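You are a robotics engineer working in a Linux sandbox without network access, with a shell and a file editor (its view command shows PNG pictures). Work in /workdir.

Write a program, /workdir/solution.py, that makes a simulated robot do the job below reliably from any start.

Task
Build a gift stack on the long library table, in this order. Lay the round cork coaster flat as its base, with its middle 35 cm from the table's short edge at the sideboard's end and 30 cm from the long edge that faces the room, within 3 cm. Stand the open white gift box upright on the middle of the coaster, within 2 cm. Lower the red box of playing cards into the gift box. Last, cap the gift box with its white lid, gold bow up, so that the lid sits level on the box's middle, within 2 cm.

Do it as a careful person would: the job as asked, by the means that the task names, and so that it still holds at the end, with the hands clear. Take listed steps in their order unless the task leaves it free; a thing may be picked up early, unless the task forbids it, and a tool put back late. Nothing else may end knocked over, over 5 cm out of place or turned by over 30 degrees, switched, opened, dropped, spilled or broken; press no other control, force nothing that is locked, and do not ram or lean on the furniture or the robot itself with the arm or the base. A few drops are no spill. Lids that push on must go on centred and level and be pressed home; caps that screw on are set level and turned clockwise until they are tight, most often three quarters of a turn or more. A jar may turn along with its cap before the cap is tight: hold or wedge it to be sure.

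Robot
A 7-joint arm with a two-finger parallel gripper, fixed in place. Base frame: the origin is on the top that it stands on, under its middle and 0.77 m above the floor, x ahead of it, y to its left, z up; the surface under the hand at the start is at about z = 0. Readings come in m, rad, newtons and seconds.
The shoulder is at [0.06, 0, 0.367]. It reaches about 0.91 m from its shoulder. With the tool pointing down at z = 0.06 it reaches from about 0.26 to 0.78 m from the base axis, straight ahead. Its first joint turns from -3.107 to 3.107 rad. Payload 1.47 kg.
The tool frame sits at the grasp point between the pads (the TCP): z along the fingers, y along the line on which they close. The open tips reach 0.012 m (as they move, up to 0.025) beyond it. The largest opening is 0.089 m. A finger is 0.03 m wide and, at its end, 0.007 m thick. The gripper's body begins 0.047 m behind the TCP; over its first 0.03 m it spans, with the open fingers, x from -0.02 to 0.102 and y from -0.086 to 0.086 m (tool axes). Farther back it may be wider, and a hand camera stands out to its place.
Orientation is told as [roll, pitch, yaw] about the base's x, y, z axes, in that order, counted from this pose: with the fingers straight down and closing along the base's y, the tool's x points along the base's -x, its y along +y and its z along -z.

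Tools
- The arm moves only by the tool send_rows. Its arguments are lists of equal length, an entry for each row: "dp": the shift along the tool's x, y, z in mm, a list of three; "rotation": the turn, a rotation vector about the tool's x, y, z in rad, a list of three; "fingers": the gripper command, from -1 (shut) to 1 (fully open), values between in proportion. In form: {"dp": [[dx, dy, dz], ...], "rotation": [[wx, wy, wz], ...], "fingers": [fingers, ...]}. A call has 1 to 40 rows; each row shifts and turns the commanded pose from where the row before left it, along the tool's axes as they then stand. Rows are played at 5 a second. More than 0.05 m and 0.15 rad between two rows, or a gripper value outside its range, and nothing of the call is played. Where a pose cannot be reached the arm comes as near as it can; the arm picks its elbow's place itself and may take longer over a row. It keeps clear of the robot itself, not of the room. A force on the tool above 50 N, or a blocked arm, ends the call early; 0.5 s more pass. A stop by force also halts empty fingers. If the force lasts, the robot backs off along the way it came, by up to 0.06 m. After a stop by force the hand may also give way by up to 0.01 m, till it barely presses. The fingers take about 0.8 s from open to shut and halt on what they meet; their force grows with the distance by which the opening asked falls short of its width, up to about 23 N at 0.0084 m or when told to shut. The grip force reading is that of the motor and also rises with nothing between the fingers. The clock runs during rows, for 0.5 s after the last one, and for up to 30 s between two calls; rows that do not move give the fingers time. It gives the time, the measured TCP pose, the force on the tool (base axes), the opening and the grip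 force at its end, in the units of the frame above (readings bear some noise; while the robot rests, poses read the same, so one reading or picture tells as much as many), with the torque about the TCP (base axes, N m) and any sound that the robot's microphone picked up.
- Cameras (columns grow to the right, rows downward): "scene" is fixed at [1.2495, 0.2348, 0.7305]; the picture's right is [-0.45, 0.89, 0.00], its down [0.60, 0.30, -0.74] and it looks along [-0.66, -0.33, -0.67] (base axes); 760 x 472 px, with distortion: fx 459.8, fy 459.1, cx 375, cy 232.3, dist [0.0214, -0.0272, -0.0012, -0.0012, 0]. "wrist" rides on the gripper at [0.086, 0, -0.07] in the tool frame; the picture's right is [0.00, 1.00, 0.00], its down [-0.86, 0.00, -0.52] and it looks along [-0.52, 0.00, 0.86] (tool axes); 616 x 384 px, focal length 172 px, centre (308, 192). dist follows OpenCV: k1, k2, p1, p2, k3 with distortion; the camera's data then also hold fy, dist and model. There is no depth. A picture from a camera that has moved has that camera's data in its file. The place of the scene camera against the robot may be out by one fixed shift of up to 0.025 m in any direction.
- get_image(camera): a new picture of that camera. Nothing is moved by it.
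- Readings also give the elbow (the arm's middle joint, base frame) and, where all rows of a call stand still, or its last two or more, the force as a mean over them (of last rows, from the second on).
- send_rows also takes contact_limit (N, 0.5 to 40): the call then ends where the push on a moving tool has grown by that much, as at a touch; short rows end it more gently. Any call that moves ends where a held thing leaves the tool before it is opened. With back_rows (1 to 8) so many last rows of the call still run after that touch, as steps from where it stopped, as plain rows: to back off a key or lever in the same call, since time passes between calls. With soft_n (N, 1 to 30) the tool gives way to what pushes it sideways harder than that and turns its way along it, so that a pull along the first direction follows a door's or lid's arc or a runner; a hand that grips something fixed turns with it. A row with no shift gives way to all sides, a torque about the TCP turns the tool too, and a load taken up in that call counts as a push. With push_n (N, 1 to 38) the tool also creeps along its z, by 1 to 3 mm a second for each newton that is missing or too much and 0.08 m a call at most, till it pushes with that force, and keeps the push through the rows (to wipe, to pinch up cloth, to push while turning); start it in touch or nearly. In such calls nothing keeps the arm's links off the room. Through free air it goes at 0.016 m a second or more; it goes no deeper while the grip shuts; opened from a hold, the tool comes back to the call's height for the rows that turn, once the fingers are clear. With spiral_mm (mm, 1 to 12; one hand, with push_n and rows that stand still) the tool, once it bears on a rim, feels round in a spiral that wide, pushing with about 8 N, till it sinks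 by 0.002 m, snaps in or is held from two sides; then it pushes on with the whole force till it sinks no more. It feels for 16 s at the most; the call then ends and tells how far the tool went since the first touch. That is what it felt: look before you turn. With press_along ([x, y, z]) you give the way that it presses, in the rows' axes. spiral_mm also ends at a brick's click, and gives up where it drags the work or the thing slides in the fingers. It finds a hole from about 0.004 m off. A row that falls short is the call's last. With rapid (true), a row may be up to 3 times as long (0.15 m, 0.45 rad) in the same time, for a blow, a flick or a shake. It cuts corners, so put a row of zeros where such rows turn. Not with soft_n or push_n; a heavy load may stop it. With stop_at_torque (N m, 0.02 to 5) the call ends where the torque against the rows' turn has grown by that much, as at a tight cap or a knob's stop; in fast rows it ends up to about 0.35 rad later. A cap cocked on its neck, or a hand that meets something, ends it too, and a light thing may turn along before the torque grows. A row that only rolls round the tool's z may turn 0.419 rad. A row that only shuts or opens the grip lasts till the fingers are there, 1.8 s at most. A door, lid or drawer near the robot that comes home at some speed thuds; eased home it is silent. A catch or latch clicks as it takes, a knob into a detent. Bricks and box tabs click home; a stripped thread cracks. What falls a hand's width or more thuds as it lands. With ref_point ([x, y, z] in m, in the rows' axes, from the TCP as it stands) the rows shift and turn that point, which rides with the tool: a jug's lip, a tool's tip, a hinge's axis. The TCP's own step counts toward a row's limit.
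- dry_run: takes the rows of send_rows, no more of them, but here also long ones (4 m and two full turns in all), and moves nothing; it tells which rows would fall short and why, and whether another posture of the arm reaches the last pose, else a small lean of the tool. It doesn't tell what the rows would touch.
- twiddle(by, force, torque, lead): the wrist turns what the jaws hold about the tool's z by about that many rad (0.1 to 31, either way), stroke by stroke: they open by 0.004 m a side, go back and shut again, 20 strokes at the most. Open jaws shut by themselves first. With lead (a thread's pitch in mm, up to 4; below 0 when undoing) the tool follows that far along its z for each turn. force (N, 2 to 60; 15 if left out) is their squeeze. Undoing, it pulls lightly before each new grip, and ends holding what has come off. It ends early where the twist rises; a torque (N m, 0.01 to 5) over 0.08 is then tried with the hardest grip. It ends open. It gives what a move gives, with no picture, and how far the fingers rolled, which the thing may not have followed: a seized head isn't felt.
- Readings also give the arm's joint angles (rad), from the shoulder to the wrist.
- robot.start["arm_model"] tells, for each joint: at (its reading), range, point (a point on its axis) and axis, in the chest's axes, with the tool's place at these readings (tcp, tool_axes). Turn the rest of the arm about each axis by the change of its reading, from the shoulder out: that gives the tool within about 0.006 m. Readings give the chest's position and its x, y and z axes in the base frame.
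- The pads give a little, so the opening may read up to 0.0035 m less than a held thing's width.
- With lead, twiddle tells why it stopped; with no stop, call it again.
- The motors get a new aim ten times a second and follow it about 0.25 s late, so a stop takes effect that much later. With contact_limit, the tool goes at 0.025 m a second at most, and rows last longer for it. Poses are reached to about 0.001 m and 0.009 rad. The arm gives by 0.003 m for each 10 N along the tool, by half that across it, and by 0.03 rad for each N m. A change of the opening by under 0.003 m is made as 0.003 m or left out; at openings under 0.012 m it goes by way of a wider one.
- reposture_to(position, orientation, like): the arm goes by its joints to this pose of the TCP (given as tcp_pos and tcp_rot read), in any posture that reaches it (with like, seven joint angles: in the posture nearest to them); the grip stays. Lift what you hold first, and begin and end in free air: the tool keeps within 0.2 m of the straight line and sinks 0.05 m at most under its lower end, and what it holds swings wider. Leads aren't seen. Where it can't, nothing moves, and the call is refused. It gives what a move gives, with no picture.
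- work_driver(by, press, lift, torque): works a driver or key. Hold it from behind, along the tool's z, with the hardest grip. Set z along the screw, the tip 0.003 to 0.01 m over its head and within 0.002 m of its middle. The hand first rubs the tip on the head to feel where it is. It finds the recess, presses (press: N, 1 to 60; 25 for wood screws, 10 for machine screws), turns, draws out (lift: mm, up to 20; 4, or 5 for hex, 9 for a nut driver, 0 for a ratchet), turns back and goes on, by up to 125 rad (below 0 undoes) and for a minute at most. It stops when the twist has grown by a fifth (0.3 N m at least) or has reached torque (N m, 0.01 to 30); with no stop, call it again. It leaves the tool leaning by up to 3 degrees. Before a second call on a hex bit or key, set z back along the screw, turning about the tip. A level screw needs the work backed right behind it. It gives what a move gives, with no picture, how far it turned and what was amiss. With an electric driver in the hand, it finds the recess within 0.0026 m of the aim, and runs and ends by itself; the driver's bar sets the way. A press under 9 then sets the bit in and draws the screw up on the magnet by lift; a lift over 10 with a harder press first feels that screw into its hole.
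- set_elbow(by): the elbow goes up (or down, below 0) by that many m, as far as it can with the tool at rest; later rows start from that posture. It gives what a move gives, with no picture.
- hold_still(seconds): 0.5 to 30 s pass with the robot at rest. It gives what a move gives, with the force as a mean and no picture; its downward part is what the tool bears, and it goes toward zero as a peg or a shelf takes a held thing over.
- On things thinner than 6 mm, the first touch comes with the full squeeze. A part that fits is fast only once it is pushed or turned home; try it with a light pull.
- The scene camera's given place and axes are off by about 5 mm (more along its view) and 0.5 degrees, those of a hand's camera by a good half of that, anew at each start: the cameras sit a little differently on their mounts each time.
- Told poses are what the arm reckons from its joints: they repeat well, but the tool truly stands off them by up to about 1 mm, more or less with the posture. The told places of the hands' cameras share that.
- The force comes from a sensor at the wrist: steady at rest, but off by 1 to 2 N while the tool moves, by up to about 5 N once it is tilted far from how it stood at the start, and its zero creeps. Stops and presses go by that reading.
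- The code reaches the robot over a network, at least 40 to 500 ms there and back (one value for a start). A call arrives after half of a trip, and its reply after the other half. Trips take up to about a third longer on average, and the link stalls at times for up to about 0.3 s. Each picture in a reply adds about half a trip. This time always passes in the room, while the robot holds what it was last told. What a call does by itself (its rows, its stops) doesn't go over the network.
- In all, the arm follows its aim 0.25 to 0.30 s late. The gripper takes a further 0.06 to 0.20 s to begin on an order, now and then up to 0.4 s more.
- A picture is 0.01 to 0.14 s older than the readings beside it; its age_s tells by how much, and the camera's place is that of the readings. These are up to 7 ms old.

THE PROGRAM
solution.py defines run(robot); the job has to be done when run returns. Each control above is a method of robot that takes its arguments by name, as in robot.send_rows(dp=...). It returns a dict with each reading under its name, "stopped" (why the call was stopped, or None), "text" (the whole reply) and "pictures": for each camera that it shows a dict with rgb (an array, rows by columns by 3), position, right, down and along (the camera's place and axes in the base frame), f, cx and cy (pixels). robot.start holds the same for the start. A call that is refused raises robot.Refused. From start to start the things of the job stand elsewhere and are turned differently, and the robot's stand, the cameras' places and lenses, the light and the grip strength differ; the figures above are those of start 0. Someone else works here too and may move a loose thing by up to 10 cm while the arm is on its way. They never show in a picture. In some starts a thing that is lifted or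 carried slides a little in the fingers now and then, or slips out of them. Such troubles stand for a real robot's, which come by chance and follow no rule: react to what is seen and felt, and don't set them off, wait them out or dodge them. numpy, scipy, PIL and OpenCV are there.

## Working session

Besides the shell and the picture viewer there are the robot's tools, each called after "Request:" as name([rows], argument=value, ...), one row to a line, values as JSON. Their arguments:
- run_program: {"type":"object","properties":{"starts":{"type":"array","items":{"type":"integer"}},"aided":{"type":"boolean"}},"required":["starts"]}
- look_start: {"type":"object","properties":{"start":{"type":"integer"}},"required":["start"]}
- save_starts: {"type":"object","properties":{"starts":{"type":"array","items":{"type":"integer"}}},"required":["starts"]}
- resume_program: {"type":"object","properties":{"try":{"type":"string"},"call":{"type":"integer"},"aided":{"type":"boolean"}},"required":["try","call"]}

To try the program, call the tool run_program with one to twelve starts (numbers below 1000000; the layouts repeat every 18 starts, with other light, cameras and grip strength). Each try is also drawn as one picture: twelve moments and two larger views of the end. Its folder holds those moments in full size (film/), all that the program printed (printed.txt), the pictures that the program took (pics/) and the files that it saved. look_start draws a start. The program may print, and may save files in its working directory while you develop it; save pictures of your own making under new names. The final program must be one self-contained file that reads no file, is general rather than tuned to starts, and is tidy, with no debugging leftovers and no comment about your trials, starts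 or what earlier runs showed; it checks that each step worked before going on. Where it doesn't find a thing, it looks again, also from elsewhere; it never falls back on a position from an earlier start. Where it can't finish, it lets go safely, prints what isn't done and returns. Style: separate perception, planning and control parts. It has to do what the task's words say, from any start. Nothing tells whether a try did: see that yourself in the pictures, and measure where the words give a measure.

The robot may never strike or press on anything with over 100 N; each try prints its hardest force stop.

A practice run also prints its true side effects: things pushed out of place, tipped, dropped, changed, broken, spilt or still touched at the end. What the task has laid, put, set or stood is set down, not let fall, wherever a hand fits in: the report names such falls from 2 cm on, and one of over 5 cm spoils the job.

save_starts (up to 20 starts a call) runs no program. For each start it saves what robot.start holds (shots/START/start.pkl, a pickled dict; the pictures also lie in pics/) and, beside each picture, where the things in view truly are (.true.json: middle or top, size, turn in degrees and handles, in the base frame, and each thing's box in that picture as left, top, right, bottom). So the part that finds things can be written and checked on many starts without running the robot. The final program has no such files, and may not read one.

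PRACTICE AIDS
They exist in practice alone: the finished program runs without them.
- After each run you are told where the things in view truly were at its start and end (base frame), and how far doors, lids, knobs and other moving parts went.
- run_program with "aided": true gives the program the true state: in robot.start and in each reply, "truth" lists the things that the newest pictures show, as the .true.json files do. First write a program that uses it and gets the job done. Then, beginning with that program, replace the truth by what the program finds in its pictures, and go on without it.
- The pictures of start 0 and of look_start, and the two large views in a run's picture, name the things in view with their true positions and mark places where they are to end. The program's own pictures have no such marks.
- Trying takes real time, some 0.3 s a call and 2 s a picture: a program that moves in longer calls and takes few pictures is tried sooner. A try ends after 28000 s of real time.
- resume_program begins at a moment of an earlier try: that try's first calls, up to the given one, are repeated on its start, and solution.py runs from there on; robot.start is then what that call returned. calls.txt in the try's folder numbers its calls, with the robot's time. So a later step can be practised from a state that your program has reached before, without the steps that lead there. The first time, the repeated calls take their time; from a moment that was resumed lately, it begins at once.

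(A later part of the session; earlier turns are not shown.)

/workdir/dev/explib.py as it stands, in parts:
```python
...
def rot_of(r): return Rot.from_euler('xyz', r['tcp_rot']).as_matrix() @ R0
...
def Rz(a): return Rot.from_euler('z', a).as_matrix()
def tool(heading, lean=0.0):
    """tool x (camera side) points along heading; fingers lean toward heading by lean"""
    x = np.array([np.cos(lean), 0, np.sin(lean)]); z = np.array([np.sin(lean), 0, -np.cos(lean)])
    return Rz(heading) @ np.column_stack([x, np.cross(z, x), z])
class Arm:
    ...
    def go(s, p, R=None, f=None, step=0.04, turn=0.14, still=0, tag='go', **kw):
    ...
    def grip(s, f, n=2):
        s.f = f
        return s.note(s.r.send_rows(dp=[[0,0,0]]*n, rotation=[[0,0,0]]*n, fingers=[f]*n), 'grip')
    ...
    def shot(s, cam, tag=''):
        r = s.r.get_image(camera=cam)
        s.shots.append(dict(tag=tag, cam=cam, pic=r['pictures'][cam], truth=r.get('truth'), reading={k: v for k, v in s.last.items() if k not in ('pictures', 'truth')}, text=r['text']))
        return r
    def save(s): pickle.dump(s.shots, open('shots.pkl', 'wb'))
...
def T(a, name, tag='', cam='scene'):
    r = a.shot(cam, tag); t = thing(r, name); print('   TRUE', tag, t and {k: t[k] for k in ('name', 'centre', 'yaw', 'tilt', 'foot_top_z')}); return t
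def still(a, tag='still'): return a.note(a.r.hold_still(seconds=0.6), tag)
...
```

```bash
cd /workdir; sed -e 's/the force on the tool changed.*got//' -e "s/'name': //; s/'centre': //" runs/005_start14/printed.txt | cut -c1-200 | head -78
```

```text
repose t 4.1 p [0.5002, -0.1501, 0.3599] rot [-0.005, 0.499, 2.838] F [0.5, 0.8, -1.7] M [-0.15, -0.03, -0.07] gap 0.0887 gf 0.1 stop None []
   TRUE  {'coaster', [0.388, 0.08, 0.003], 'yaw': 22.0, 'tilt': 0, 'foot_top_z': [0.0, 0.006]}
go t 7.1 p [0.3481, 0.1363, 0.1496] rot [-0.002, 0.004, 2.185] F [0.2, 0.0, 0.0] M [0.01, 0.03, 0.01] gap 0.0547 gf 0.2 stop None []
go t 8.6 p [0.3483, 0.1358, 0.045] rot [-0.003, 0.002, 2.185] F [0.0, 0.0, 0.0] M [0.0, 0.0, 0.0] gap 0.0547 gf 0.1 stop None []
   TRUE  {'coaster', [0.326, 0.045, 0.003], 'yaw': 23.0, 'tilt': 0, 'foot_top_z': [0.0, 0.006]}
   TRUE  {'coaster', [0.326, 0.045, 0.003], 'yaw': 23.0, 'tilt': 0, 'foot_top_z': [0.0, 0.006]}
go t 10.6 p [0.2738, 0.0905, 0.0451] rot [0.002, 0.003, 2.424] F [0.1, 0.3, 0.0] M [-0.04, 0.02, 0.0] gap 0.0547 gf 0.1 stop None []
   TRUE  {'coaster', [0.326, 0.045, 0.003], 'yaw': 23.0, 'tilt': 0, 'foot_top_z': [0.0, 0.006]}
go t 13.1 p [0.2743, 0.0902, 0.0243] rot [0.002, 0.003, 2.424] F [-0.1, 0.1, 0.0] M [-0.01, -0.01, -0.01] gap 0.0547 gf 0.1 stop None []
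push t 16.9 p [0.3955, -0.0163, 0.025] rot [0.003, 0.003, 2.424] F [0.1, 0.0, -0.3] M [-0.01, 0.01, 0.0] gap 0.0547 gf 0.0 stop None []
   TRUE  {'coaster', [0.438, -0.053, 0.003], 'yaw': 21.0, 'tilt': 0, 'foot_top_z': [0.0, 0.006]}
push t 20.8 p [0.5071, -0.1129, 0.0252] rot [0.003, 0.003, 2.424] F [0.0, 0.0, -0.2] M [0.01, 0.0, 0.0] gap 0.0547 gf 0.1 stop None []
   TRUE  {'coaster', [0.549, -0.15, 0.003], 'yaw': 22.0, 'tilt': 0, 'foot_top_z': [0.0, 0.006]}
go t 21.8 p [0.5035, -0.1093, 0.0344] rot [0.003, 0.005, 2.424] F [0.0, -0.1, -0.4] M [0.02, 0.01, -0.01] gap 0.0547 gf 0.1 stop None []
go t 23.5 p [0.5036, -0.1096, 0.2051] rot [0.0, 0.002, 2.424] F [0.0, 0.2, -0.4] M [-0.04, -0.01, 0.0] gap 0.0547 gf 0.0 stop None []
   TRUE  {'coaster', [0.549, -0.15, 0.003], 'yaw': 22.0, 'tilt': 0, 'foot_top_z': [0.0, 0.006]}
   TRUE  {'gift box', [0.779, -0.115, 0.049], 'yaw': -73.0, 'tilt': 0, 'foot_top_z': [0.0, 0.097]}
go t 26.5 p [0.7601, -0.0538, 0.2114] rot [-0.002, 0.304, -2.843] F [-0.3, 0.2, -0.8] M [-0.01, -0.06, -0.01] gap 0.0401 gf 0.1 stop None []
go t 27.7 p [0.7605, -0.0532, 0.1373] rot [-0.002, 0.306, -2.845] F [0.1, 0.4, -0.3] M [-0.04, 0.0, -0.01] gap 0.0401 gf 0.1 stop None []
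   TRUE  {'gift box', [0.779, -0.115, 0.049], 'yaw': -73.0, 'tilt': 0, 'foot_top_z': [0.0, 0.097]}
go t 29.8 p [0.7605, -0.0534, 0.0928] rot [-0.002, 0.304, -2.845] F [-0.3, 0.1, -0.8] M [0.0, -0.07, -0.01] gap 0.0401 gf 0.1 stop None []
still t 31.0 p [0.7605, -0.0534, 0.0928] rot [-0.002, 0.304, -2.845] F [-0.1, 0.1, -0.9] M [0.0, -0.06, -0.02] gap 0.0401 gf 0.1 stop None []
grip t 32.6 p [0.7604, -0.0535, 0.0927] rot [0.0, 0.304, -2.845] F [-0.2, 0.1, -0.9] M [0.01, -0.05, -0.03] gap 0.0029 gf 25.2 stop None []
   TRUE gripped {'gift box', [0.779, -0.114, 0.049], 'yaw': -73.0, 'tilt': 0, 'foot_top_z': [0.0, 0.097]}
still t 34.0 p [0.7605, -0.0535, 0.0927] rot [0.0, 0.304, -2.845] F [0.1, 0.4, -0.7] M [-0.09, -0.05, 0.02] gap 0.0029 gf 25.1 stop None []
go t 35.3 p [0.7597, -0.053, 0.1223] rot [0.0, 0.297, -2.845] F [0.0, 0.4, -1.7] M [0.01, -0.02, -0.03] gap 0.0029 gf 25.0 stop None []
still t 36.5 p [0.76, -0.0532, 0.1226] rot [0.002, 0.298, -2.845] F [-0.2, 0.1, -1.4] M [0.04, -0.04, -0.01] gap 0.0029 gf 24.9 stop None []
   TRUE lifted {'gift box', [0.779, -0.114, 0.078], 'yaw': -73.0, 'tilt': 0, 'foot_top_z': [0.029, 0.127]}
go t 40.9 p [0.5312, -0.0881, 0.1236] rot [0.002, 0.298, -2.845] F [0.1, 0.2, -1.3] M [0.02, 0.0, -0.01] gap 0.0029 gf 25.1 stop None []
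   TRUE over {'gift box', [0.55, -0.149, 0.079], 'yaw': -73.0, 'tilt': 0, 'foot_top_z': [0.03, 0.128]}
set t 44.0 p [0.5311, -0.0886, 0.0986] rot [0.003, 0.298, -2.845] F [-0.3, 0.6, 0.1] M [-0.06, -0.08, -0.03] gap 0.0029 gf 25.0 stop stopped in row 10:  []
still t 45.2 p [0.5311, -0.0886, 0.0987] rot [0.002, 0.298, -2.845] F [-0.4, 0.4, -0.4] M [0.0, -0.07, -0.02] gap 0.0029 gf 24.6 stop None []
   TRUE set {'gift box', [0.55, -0.15, 0.055], 'yaw': -73.0, 'tilt': 0, 'foot_top_z': [0.006, 0.104]}
grip t 46.9 p [0.5304, -0.0883, 0.0987] rot [0.003, 0.298, -2.845] F [-0.1, 0.3, -0.7] M [-0.02, -0.05, -0.01] gap 0.0348 gf 0.1 stop None []
go t 48.5 p [0.5299, -0.089, 0.2294] rot [0.003, 0.298, -2.845] F [-0.1, 0.2, -1.0] M [-0.01, -0.06, -0.02] gap 0.0348 gf 0.0 stop None []
   TRUE done {'gift box', [0.549, -0.149, 0.055], 'yaw': -73.0, 'tilt': 0, 'foot_top_z': [0.006, 0.103]}
   TRUE  None
   TRUE  {'pack of cards', [0.492, -0.336, 0.01], 'yaw': 158.0, 'tilt': 0, 'foot_top_z': [0.0, 0.019]}
go t 53.4 p [0.4919, -0.3365, 0.1994] rot [0.0, -0.007, 1.183] F [0.1, 0.0, 0.0] M [0.0, 0.01, -0.03] gap 0.0887 gf 0.0 stop None []
go t 55.2 p [0.4912, -0.3354, 0.0587] rot [0.0, -0.007, 1.183] F [0.1, 0.0, -0.1] M [0.01, 0.02, 0.0] gap 0.0887 gf 0.0 stop None []
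   TRUE  {'pack of cards', [0.492, -0.336, 0.01], 'yaw': 158.0, 'tilt': 0, 'foot_top_z': [0.0, 0.019]}
go t 57.2 p [0.4914, -0.336, 0.0252] rot [0.0, -0.007, 1.183] F [0.2, -0.1, -0.2] M [0.01, 0.03, 0.0] gap 0.0887 gf 0.1 stop None []
grip t 59.3 p [0.4914, -0.3361, 0.0254] rot [-0.002, -0.007, 1.183] F [-0.6, 0.2, 1.2] M [0.15, 0.05, 0.03] gap 0.0659 gf 27.5 stop None []
still t 60.5 p [0.4915, -0.3361, 0.0254] rot [-0.002, -0.005, 1.183] F [0.4, -0.3, -0.1] M [0.04, 0.04, 0.0] gap 0.0659 gf 27.8 stop None []
   TRUE gripped {'pack of cards', [0.491, -0.336, 0.01], 'yaw': 158.0, 'tilt': 0, 'foot_top_z': [0.0, 0.019]}
go t 62.8 p [0.4915, -0.3357, 0.1548] rot [0.0, -0.007, 1.183] F [0.1, 0.1, -1.1] M [-0.02, 0.01, -0.01] gap 0.0659 gf 27.7 stop None []
still t 64.0 p [0.4917, -0.3359, 0.1547] rot [-0.002, -0.007, 1.183] F [0.0, 0.2, -1.0] M [-0.04, 0.0, 0.0] gap 0.0659 gf 27.4 stop None []
   TRUE lifted {'pack of cards', [0.491, -0.336, 0.139], 'yaw': 158.0, 'tilt': 0, 'foot_top_z': [0.129, 0.148]}
go t 67.2 p [0.4596, -0.1022, 0.1906] rot [-0.002, -0.002, 2.651] F [0.1, 0.1, -1.2] M [-0.02, 0.02, -0.01] gap 0.0659 gf 28.0 stop None []
   TRUE before {'pack of cards', [0.459, -0.102, 0.175], 'yaw': -118.0, 'tilt': 0, 'foot_top_z': [0.165, 0.184]}
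go t 68.9 p [0.5486, -0.1493, 0.1543] rot [-0.002, -0.002, 2.651] F [0.0, 0.0, -1.1] M [0.01, 0.01, 0.0] gap 0.0659 gf 27.4 stop None []
   TRUE over {'pack of cards', [0.548, -0.149, 0.139], 'yaw': -118.0, 'tilt': 0, 'foot_top_z': [0.129, 0.149]}
lower t 76.3 p [0.5487, -0.1489, 0.0358] rot [-0.002, 0.002, 2.649] F [0.3, 0.0, -1.1] M [0.0, 0.05, 0.0] gap 0.0659 gf 27.7 stop stopped in row 33:  []
still t 77.5 p [0.549, -0.1489, 0.0361] rot [-0.002, 0.004, 2.649] F [0.3, 0.1, -1.1] M [-0.01, 0.04, 0.0] gap 0.0659 gf 28.0 stop None []
   TRUE low {'pack of cards', [0.548, -0.149, 0.02], 'yaw': -118.0, 'tilt': 0, 'foot_top_z': [0.011, 0.03]}
   TRUE  {'gift box', [0.548, -0.149, 0.055], 'yaw': -73.0, 'tilt': 0, 'foot_top_z': [0.006, 0.103]}
go t 78.7 p [0.5488, -0.1487, 0.0366] rot [-0.002, 0.004, 2.649] F [0.2, 0.1, -1.1] M [-0.01, 0.03, -0.02] gap 0.0659 gf 27.2 stop None []
grip t 80.0 p [0.5489, -0.1487, 0.0367] rot [-0.002, 0.004, 2.658] F [0.2, 0.0, -0.1] M [0.01, 0.04, -0.01] gap 0.0724 gf 0.1 stop None []
still t 81.2 p [0.5488, -0.1487, 0.0366] rot [-0.002, 0.004, 2.658] F [0.5, 0.1, -0.2] M [-0.01, 0.07, -0.01] gap 0.0724 gf 0.0 stop None []
   TRUE released {'pack of cards', [0.548, -0.149, 0.02], 'yaw': -118.0, 'tilt': 0, 'foot_top_z': [0.01, 0.029]}
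go t 84.1 p [0.5482, -0.1488, 0.1872] rot [-0.002, 0.004, 2.658] F [0.2, 0.1, -0.5] M [-0.03, 0.03, -0.01] gap 0.0724 gf 0.0 stop None []
   TRUE done {'pack of cards', [0.548, -0.149, 0.02], 'yaw': -118.0, 'tilt': 0, 'foot_top_z': [0.01, 0.029]}
   TRUE  {'gift box', [0.548, -0.149, 0.055], 'yaw': -73.0, 'tilt': 0, 'foot_top_z': [0.006, 0.103]}
go t 86.7 p [0.5469, -0.1494, 0.1592] rot [0.002, -0.005, 1.941] F [-0.1, 0.2, 0.0] M [-0.03, 0.01, 0.0] gap 0.0445 gf 0.0 stop None []
go t 90.2 p [0.5472, -0.1492, 0.1596] rot [0.0, -0.002, -2.845] F [0.3, 0.1, -0.3] M [-0.02, 0.04, 0.0] gap 0.0445 gf 0.0 stop None []
go t 93.6 p [0.5476, -0.1496, 0.1594] rot [-0.002, 0.0, -1.341] F [0.2, 0.0, -0.1] M [0.0, 0.04, 0.0] gap 0.0445 gf 0.1 stop None []
   TRUE  {'box lid', [0.687, -0.332, 0.026], 'yaw': -98.0, 'tilt': 0, 'foot_top_z': [0.0, 0.052]}
go t 97.9 p [0.6182, -0.242, 0.179] rot [0.002, 0.0, 0.152] F [0.2, 0.1, -0.4] M [-0.02, 0.02, -0.01] gap 0.0445 gf 0.1 stop None []
go t 100.1 p [0.6189, -0.2433, 0.0704] rot [0.002, 0.0, 0.152] F [0.3, 0.2, -0.3] M [-0.02, 0.05, -0.01] gap 0.0445 gf 0.0 stop None []
go t 101.9 p [0.6224, -0.2496, 0.0493] rot [-0.019, -0.014, 0.144] F [1.2, -6.6, 16.1] M [-0.5, -0.05, -0.03] gap 0.0467 gf 5.4 stop None []
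grip t 107.8 p [0.6212, -0.2441, 0.0457] rot [-0.001, -0.014, 0.147] F [0.2, -0.7, 11.7] M [-0.02, -0.07, -0.02] gap 0.0181 gf 23.2 stop None []
   TRUE gripped {'box lid', [0.685, -0.314, 0.027], 'yaw': -97.0, 'tilt': 1, 'foot_top_z': [0.0, 0.055]}
go t 110.5 p [0.6188, -0.243, 0.1625] rot [0.002, 0.0, 0.148] F [0.1, 0.3, -0.2] M [-0.04, 0.02, -0.01] gap 0.0 gf 21.2 stop None []
   TRUE lifted {'box lid', [0.684, -0.315, 0.026], 'yaw': -97.0, 'tilt': 0, 'foot_top_z': [0.0, 0.052]}
go t 111.5 p [0.6188, -0.243, 0.1625] rot [0.0, 0.0, 0.148] F [0.1, 0.0, -0.3] M [0.0, 0.02, -0.01] gap 0.0 gf 21.0 stop None []
   TRUE before {'box lid', [0.684, -0.315, 0.026], 'yaw': -97.0, 'tilt': 0, 'foot_top_z': [0.0, 0.052]}
go t 113.5 p [0.4901, -0.2621, 0.1323] rot [0.002, 0.0, 0.148] F [0.4, 0.1, -0.1] M [-0.02, 0.07, 0.0] gap 0.0 gf 21.6 stop None []
   TRUE over {'box lid', [0.684, -0.315, 0.026], 'yaw': -97.0, 'tilt': 0, 'foot_top_z': [0.0, 0.052]}
```

```bash
cd /workdir; sed -n 70,86p runs/005_start14/calls.txt; cd dev; cat > e5.py <<'EOF'
def run(robot):
    try: work(robot)
    finally: A.save()
def near(h, p, period):
    az = math.atan2(p[1], p[0] - 0.06)
    return az + (h - az + period / 2) % period - period / 2
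def P(t): return np.array([t['centre'][0], t['centre'][1], 0]), np.radians(t['yaw'])
def work(robot):
    global A
    A = a = Arm(robot); Z = np.array([0, 0, 1.0]); a.f = 0
    a.go(a.p + 0.1 * Z)
    r = a.go(a.p, tool(3.3, 0)); print(r['text']); print({k: v for k, v in r.items() if k not in ('text', 'truth')})
    a.p = np.array(r['tcp_pos']); a.R = rot_of(r)
    r = a.go(a.p, tool(1.5, 0)); print(r['text'])
    a.go([0.6, -0.2, 0.3], tool(0, 0))
    r = a.go([0.85, -0.1, 0.3], tool(0, 0)); print(r['text']); a.p = np.array(r['tcp_pos']); a.R = rot_of(r)
    r = a.go([0.6, -0.2, 0.25], tool(0, 0)); print(r['text']); a.p = np.array(r['tcp_pos']); a.R = rot_of(r)
    print(robot.dry_run(dp=[[300, 0, 0]], rotation=[[0, 0, 0]], fingers=[0])['text'])
    print(robot.dry_run(dp=[[-300, 0, 200], [-60, 0, 0], [-60, 0, 0]], rotation=[[0, 0, 0]] * 3, fingers=[0] * 3)['text'])
    b, byaw = P(T(a, 'gift box'))
    l, yaw = P(T(a, 'box lid')); yaw = near(yaw, l, np.pi); sk = np.radians(8)
    a.go(l + 0.2 * Z, tool(yaw + sk, 0), f=0); a.go(l + 0.09 * Z, still=1); a.shot('wrist', 'lid pre')
    a.go(l + 0.057 * Z, step=0.01, still=1); a.grip(-1); T(a, 'box lid', 'gripped', cam='wrist')
    a.go(a.p + 0.125 * Z, step=0.02, still=2); t = T(a, 'box lid', 'lifted', cam='wrist')
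    h = near(byaw, b, np.pi / 2) + sk
    a.go(b - Rz(h) @ [0.13, 0, 0] + 0.2 * Z, tool(h, 0), still=2); T(a, 'box lid', 'before', cam='wrist')
    a.go(b + 0.17 * Z, still=2); l2, y2 = P(T(a, 'box lid', 'over', cam='wrist'))
    a.go(a.p + b - l2, still=2); T(a, 'box lid', 'over', cam='wrist')
    a.go(a.p - 0.045 * Z, step=0.002, contact_limit=3, tag='cap'); still(a); T(a, 'box lid', 'capped', cam='wrist'); T(a, 'gift box')
    a.go(a.p - 0.005 * Z, step=0.002, contact_limit=8, tag='cap'); still(a); T(a, 'box lid', 'capped', cam='wrist')
    a.grip(0); a.go(a.p + 0.12 * Z); T(a, 'box lid', 'done', cam='wrist'); T(a, 'box lid', 'done')
EOF
cat explib.py e5.py > ../solution.py
```

```text
70 78.7 s send_rows
71 80.0 s send_rows
72 81.2 s hold_still
73 81.3 s get_image
74 84.1 s send_rows
75 84.2 s get_image
76 84.4 s get_image
77 86.7 s send_rows
78 86.8 s get_image
79 90.2 s send_rows
80 90.3 s get_image
81 93.6 s send_rows
82 93.7 s get_image
83 93.9 s get_image
84 97.9 s send_rows
85 100.1 s send_rows
86 100.2 s get_image
```

Request:
resume_program(try="005_start14", call=81, aided=true)

```text
start 14: the program ran to its end; ended at 142 s after 35 calls; force stops 0; side effects: none; picture: runs/006_start14/film.png
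truly, at the start (base frame, m): coaster middle [0.388, 0.08, 0.003], turned 22.0 degrees; left part of the library table top [0.62, -0.25, 0.0], turned 0.0 degrees; gift box middle [0.779, -0.115, 0.049], turned -73.0 degrees; pack of cards middle [0.492, -0.336, 0.01], turned 158.0 degrees; box lid middle [0.687, -0.332, 0.026], turned -98.0 degrees
truly, at the end (base frame, m): left part of the library table top [0.62, -0.25, 0.0], turned 0.0 degrees; gift box middle [0.548, -0.149, 0.055], turned -73.0 degrees; box lid middle [0.547, -0.149, 0.103], turned 17.0 degrees; radio tuning knob middle [0.598, -0.497, 0.056], turned to 0.0 degrees (shut 0.0, open 270.0); water bowl middle [0.3, -0.39, 0.034], turned 180.0 degrees; radio volume knob middle [0.644, -0.504, 0.056], turned to 0.0 degrees (shut 0.0, open 270.0)
truly, parts that move: radio tuning knob turns from 0 (shut) to 270 (open) degrees: 0 at the start, 0 to 0 on the way, 0 at the end; radio volume knob turns from 0 (shut) to 270 (open) degrees: 0 at the start, 0 to 0 on the way, 0 at the end; spray bottle trigger turns from 0 (shut) to 20 (open) degrees: -0 at the start, -0 to -0 on the way, -0 at the end
25.1 p [0.43, -0.2052, 0.2002] rot [0.004, 0.0, -2.706] F [0.2, -0.1, -0.8] M [0.01, 0.04, -0.02] gap 0.0181 gf 28.2 stop None []
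   TRUE before {'name': 'box lid', 'centre': [0.429, -0.206, 0.169], 'yaw': 17.0, 'tilt': 0, 'foot_top_z': [0.143, 0.196]}
go t 127.1 p [0.548, -0.15, 0.1704] rot [0.004, 0.0, -2.706] F [0.2, -0.1, -0.2] M [-0.01, 0.03, -0.01] gap 0.0181 gf 27.7 stop None []
   TRUE over {'name': 'box lid', 'centre': [0.547, -0.15, 0.139], 'yaw': 17.0, 'tilt': 0, 'foot_top_z': [0.113, 0.166]}
go t 128.7 p [0.5483, -0.1492, 0.1703] rot [0.004, 0.0, -2.706] F [0.1, -0.2, -0.7] M [0.02, 0.01, -0.01] gap 0.0181 gf 27.8 stop None []
   TRUE over {'name': 'box lid', 'centre': [0.547, -0.149, 0.139], 'yaw': 17.0, 'tilt': 0, 'foot_top_z': [0.112, 0.165]}
cap t 133.6 p [0.5483, -0.1488, 0.1338] rot [0.004, 0.0, -2.706] F [0.3, -0.1, -0.3] M [0.02, 0.02, 0.0] gap 0.0181 gf 27.6 stop stopped in row 20: the force on the tool changed by as much as was asked; the commanded pose now lies on the row's line, as far along as the tool got []
still t 134.8 p [0.5485, -0.1489, 0.1339] rot [0.004, 0.0, -2.706] F [0.2, 0.0, -0.5] M [-0.01, 0.02, -0.01] gap 0.0181 gf 28.3 stop None []
   TRUE capped {'name': 'box lid', 'centre': [0.548, -0.149, 0.103], 'yaw': 17.0, 'tilt': 0, 'foot_top_z': [0.077, 0.129]}
   TRUE  {'name': 'gift box', 'centre': [0.548, -0.149, 0.055], 'yaw': -73.0, 'tilt': 0, 'foot_top_z': [0.006, 0.103]}
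cap t 136.8 p [0.5494, -0.149, 0.1328] rot [0.005, 0.002, -2.706] F [0.0, -0.1, 0.6] M [-0.03, -0.07, -0.04] gap 0.0181 gf 28.4 stop stopped in row 3: the force on the tool changed by as much as was asked; the commanded pose now lies on the row's line, as far along as the tool got []
still t 138.1 p [0.5487, -0.1486, 0.1329] rot [0.004, 0.002, -2.706] F [0.0, -0.1, 0.1] M [0.01, -0.06, 0.0] gap 0.0181 gf 27.6 stop None []
   TRUE capped {'name': 'box lid', 'centre': [0.548, -0.149, 0.103], 'yaw': 17.0, 'tilt': 0, 'foot_top_z': [0.077, 0.129]}
grip t 139.8 p [0.548, -0.1494, 0.1328] rot [0.004, 0.0, -2.706] F [0.2, 0.1, -0.1] M [-0.01, 0.02, -0.01] gap 0.0441 gf 0.1 stop None []
go t 141.3 p [0.5483, -0.1495, 0.253] rot [0.004, 0.002, -2.706] F [0.0, 0.1, -0.3] M [-0.03, 0.02, -0.02] gap 0.0441 gf 0.1 stop None []
   TRUE done {'name': 'box lid', 'centre': [0.547, -0.149, 0.103], 'yaw': 17.0, 'tilt': 0, 'foot_top_z': [0.077, 0.129]}
   TRUE done {'name': 'box lid', 'centre': [0.547, -0.149, 0.103], 'yaw': 17.0, 'tilt': 0, 'foot_top_z': [0.077, 0.129]}
```

```bash
cd /workdir; ls runs; sed -e 's/the force on the tool changed.*got//' -e "s/'name': //; s/'centre': //" runs/006*/printed.txt | grep -v -E '^(clock|tcp_pos|tcp_rot|force|moment|finger_gap|gripper_force|elbow|chest)' | cut -c1-600 | head -60
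```

```text
002_start0
003_start0
004_start14
005_start14
006_start14
go t 94.9 p [0.547, -0.1493, 0.2599] rot [0.0, -0.002, -1.341] F [0.3, 0.1, -0.1] M [-0.02, 0.05, 0.0] gap 0.0445 gf 0.2 stop None []
go t 97.7 p [0.5474, -0.1498, 0.2598] rot [0.0, -0.002, 0.157] F [0.3, 0.1, -0.9] M [-0.01, 0.05, -0.01] gap 0.0445 gf 0.1 stop None []
joint angles: [-1.475, 0.731, 1.419, 1.939, -0.785, 1.197, -3.058]
joints allow a turn about the tool's z of: [6.283, -0.175]
{'stopped': None, 'clock': 97.7, 'tcp_pos': [0.5474, -0.1498, 0.2598], 'tcp_rot': [0.0, -0.002, 0.157], 'force': [0.3, 0.1, -0.9], 'moment': [-0.01, 0.05, -0.01], 'finger_gap': 0.0445, 'gripper_force': 0.1, 'joint angles': [-1.475, 0.731, 1.419, 1.939, -0.785, 1.197, -3.058], 'elbow': [0.1309, -0.1959, 0.58], "joints allow a turn about the tool's z of": [6.283, -0.175], 'chest position': [0.0001, 0.0001, 0.367], 'chest axes': [[1.0, -0.0001, 0.0], [0.0001, 1.0, 0.0], [0.0, 0.0, 1.0]], 'pictures': {}}
go t 101.1 p [0.5474, -0.1496, 0.2598] rot [-0.002, 0.002, -1.644] F [0.3, 0.2, -0.1] M [-0.02, 0.03, 0.0] gap 0.0445 gf 0.0 stop None []
joint angles: [-1.309, 0.422, 1.121, 1.97, -0.443, 1.026, -1.48]
joints allow a turn about the tool's z of: [4.712, -1.92]
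go t 104.0 p [0.5999, -0.2, 0.3002] rot [-0.005, -0.002, 3.138] F [0.3, 0.0, -0.1] M [0.01, 0.06, -0.01] gap 0.0445 gf 0.0 stop None []
go t 106.0 p [0.7439, -0.1415, 0.2997] rot [-0.005, -0.002, 3.14] F [0.2, 0.2, -0.2] M [-0.03, 0.03, -0.01] gap 0.0445 gf 0.0 stop None []
joint angles: [-0.298, 1.159, 0.541, 0.353, -0.489, 1.677, -0.117]
out of reach, approached as far as the arm can: row 5 (row 5: the arm is stretched; short by 0.036 m and 0.0 rad)
joints allow a turn about the tool's z of: [3.142, -2.967]
go t 108.7 p [0.6011, -0.1999, 0.2508] rot [0.0, 0.0, -3.14] F [0.2, 0.1, -0.2] M [-0.01, 0.03, 0.0] gap 0.0445 gf 0.2 stop None []
joint angles: [-0.867, 0.503, 0.62, 1.691, -0.328, 1.054, -0.145]
joints allow a turn about the tool's z of: [3.491, -3.316]
would fall short: row 1 (row 1: the arm is stretched; short by 0.158 m and 0.0 rad; no clear posture reaches the last pose from here)
every row is in reach
   TRUE  {'gift box', [0.548, -0.149, 0.055], 'yaw': -73.0, 'tilt': 0, 'foot_top_z': [0.006, 0.103]}
   TRUE  {'box lid', [0.687, -0.332, 0.026], 'yaw': -98.0, 'tilt': 0, 'foot_top_z': [0.0, 0.052]}
go t 113.2 p [0.6865, -0.3325, 0.2006] rot [-0.002, 0.002, 1.569] F [0.3, 0.0, 0.0] M [0.0, 0.04, 0.0] gap 0.0445 gf 0.0 stop None []
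go t 114.6 p [0.6858, -0.3327, 0.0896] rot [0.0, 0.002, 1.569] F [0.3, 0.0, -0.1] M [0.0, 0.04, -0.01] gap 0.0445 gf 0.0 stop None []
go t 116.5 p [0.6869, -0.3329, 0.0581] rot [-0.002, 0.004, 1.569] F [0.1, 0.2, 0.1] M [-0.02, 0.03, 0.0] gap 0.0445 gf 0.0 stop None []
grip t 118.2 p [0.6867, -0.333, 0.0576] rot [-0.002, 0.004, 1.569] F [0.3, 0.1, -0.3] M [-0.02, 0.04, 0.0] gap 0.0181 gf 27.8 stop None []
   TRUE gripped {'box lid', [0.686, -0.332, 0.026], 'yaw': -98.0, 'tilt': 0, 'foot_top_z': [0.0, 0.052]}
go t 120.8 p [0.6864, -0.333, 0.1834] rot [-0.002, 0.002, 1.569] F [0.3, 0.0, -0.5] M [0.0, 0.04, -0.01] gap 0.0181 gf 28.5 stop None []
   TRUE lifted {'box lid', [0.686, -0.332, 0.152], 'yaw': -98.0, 'tilt': 0, 'foot_top_z': [0.126, 0.178]}
go t 125.1 p [0.43, -0.2052, 0.2002] rot [0.004, 0.0, -2.706] F [0.2, -0.1, -0.8] M [0.01, 0.04, -0.02] gap 0.0181 gf 28.2 stop None []
   TRUE before {'box lid', [0.429, -0.206, 0.169], 'yaw': 17.0, 'tilt': 0, 'foot_top_z': [0.143, 0.196]}
go t 127.1 p [0.548, -0.15, 0.1704] rot [0.004, 0.0, -2.706] F [0.2, -0.1, -0.2] M [-0.01, 0.03, -0.01] gap 0.0181 gf 27.7 stop None []
   TRUE over {'box lid', [0.547, -0.15, 0.139], 'yaw': 17.0, 'tilt': 0, 'foot_top_z': [0.113, 0.166]}
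go t 128.7 p [0.5483, -0.1492, 0.1703] rot [0.004, 0.0, -2.706] F [0.1, -0.2, -0.7] M [0.02, 0.01, -0.01] gap 0.0181 gf 27.8 stop None []
   TRUE over {'box lid', [0.547, -0.149, 0.139], 'yaw': 17.0, 'tilt': 0, 'foot_top_z': [0.112, 0.165]}
cap t 133.6 p [0.5483, -0.1488, 0.1338] rot [0.004, 0.0, -2.706] F [0.3, -0.1, -0.3] M [0.02, 0.02, 0.0] gap 0.0181 gf 27.6 stop stopped in row 20:  []
still t 134.8 p [0.5485, -0.1489, 0.1339] rot [0.004, 0.0, -2.706] F [0.2, 0.0, -0.5] M [-0.01, 0.02, -0.01] gap 0.0181 gf 28.3 stop None []
   TRUE capped {'box lid', [0.548, -0.149, 0.103], 'yaw': 17.0, 'tilt': 0, 'foot_top_z': [0.077, 0.129]}
   TRUE  {'gift box', [0.548, -0.149, 0.055], 'yaw': -73.0, 'tilt': 0, 'foot_top_z': [0.006, 0.103]}
cap t 136.8 p [0.5494, -0.149, 0.1328] rot [0.005, 0.002, -2.706] F [0.0, -0.1, 0.6] M [-0.03, -0.07, -0.04] gap 0.0181 gf 28.4 stop stopped in row 3:  []
still t 138.1 p [0.5487, -0.1486, 0.1329] rot [0.004, 0.002, -2.706] F [0.0, -0.1, 0.1] M [0.01, -0.06, 0.0] gap 0.0181 gf 27.6 stop None []
   TRUE capped {'box lid', [0.548, -0.149, 0.103], 'yaw': 17.0, 'tilt': 0, 'foot_top_z': [0.077, 0.129]}
grip t 139.8 p [0.548, -0.1494, 0.1328] rot [0.004, 0.0, -2.706] F [0.2, 0.1, -0.1] M [-0.01, 0.02, -0.01] gap 0.0441 gf 0.1 stop None []
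go t 141.3 p [0.5483, -0.1495, 0.253] rot [0.004, 0.002, -2.706] F [0.0, 0.1, -0.3] M [-0.03, 0.02, -0.02] gap 0.0441 gf 0.1 stop None []
   TRUE done {'box lid', [0.547, -0.149, 0.103], 'yaw': 17.0, 'tilt': 0, 'foot_top_z': [0.077, 0.129]}
   TRUE done {'box lid', [0.547, -0.149, 0.103], 'yaw': 17.0, 'tilt': 0, 'foot_top_z': [0.077, 0.129]}
```

```bash
cd /workdir/dev; df -h /workdir | tail -1; cat > e6.py <<'EOF'
def P(t): return np.array([t['centre'][0], t['centre'][1], 0]), np.radians(t['yaw'])
def pol(az, r, z): return np.array([0.06 + r * np.cos(az), r * np.sin(az), z])
def run(robot):
    a = Arm(robot); Z = np.array([0, 0, 1.0]); a.f = -0.8
    Arm.note = lambda s, r, tag='': (setattr(s, 'last', r), r)[1]
    sc = robot.start['pictures']['scene']
    C = sc['position'] - sc['along'] * sc['position'][2] / sc['along'][2]
    az = math.atan2(C[1], C[0] - 0.06)
    print('look-at', C, az)
    for cam in ('scene', 'wrist'):
        a.shots.append(dict(tag='start', cam=cam, pic=robot.start['pictures'][cam], truth=robot.start['truth'], reading={k: v for k, v in robot.start.items() if k not in ('pictures', 'truth')}))
    q7 = robot.start['joint angles'][6]
    h0 = np.pi if q7 < 0 else -np.pi
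    a.go([a.p[0], a.p[1], 0.38], tool((h0 + az) / 2, 0))
    seen = {}
    for d, r in ((0, 0.42), (0.3, 0.62), (-0.2, 0.62)):
        a.go(pol(az + d, r, 0.36), tool(az + d, 0.5), still=1)
        rr = a.shot('wrist', 'survey')
        for t in rr['truth']: seen[t['name']] = t
    a.shot('scene', 'survey')
    for n in ('box lid', 'gift box', 'coaster', 'pack of cards'):
        if n not in seen: print('missing', n); continue
        c, _ = P(seen[n]); z = math.atan2(c[1], c[0] - 0.06); r = np.hypot(c[0] - 0.06, c[1])
        a.go(pol(z, min(max(r - 0.06, 0.33), 0.72), 0.22), tool(z, 0.3), still=1); a.shot('wrist', n)
    a.save()
EOF
cat explib.py e6.py > ../solution.py
```

```text
/dev/vda        252G  1.6G   80G   2% /
```

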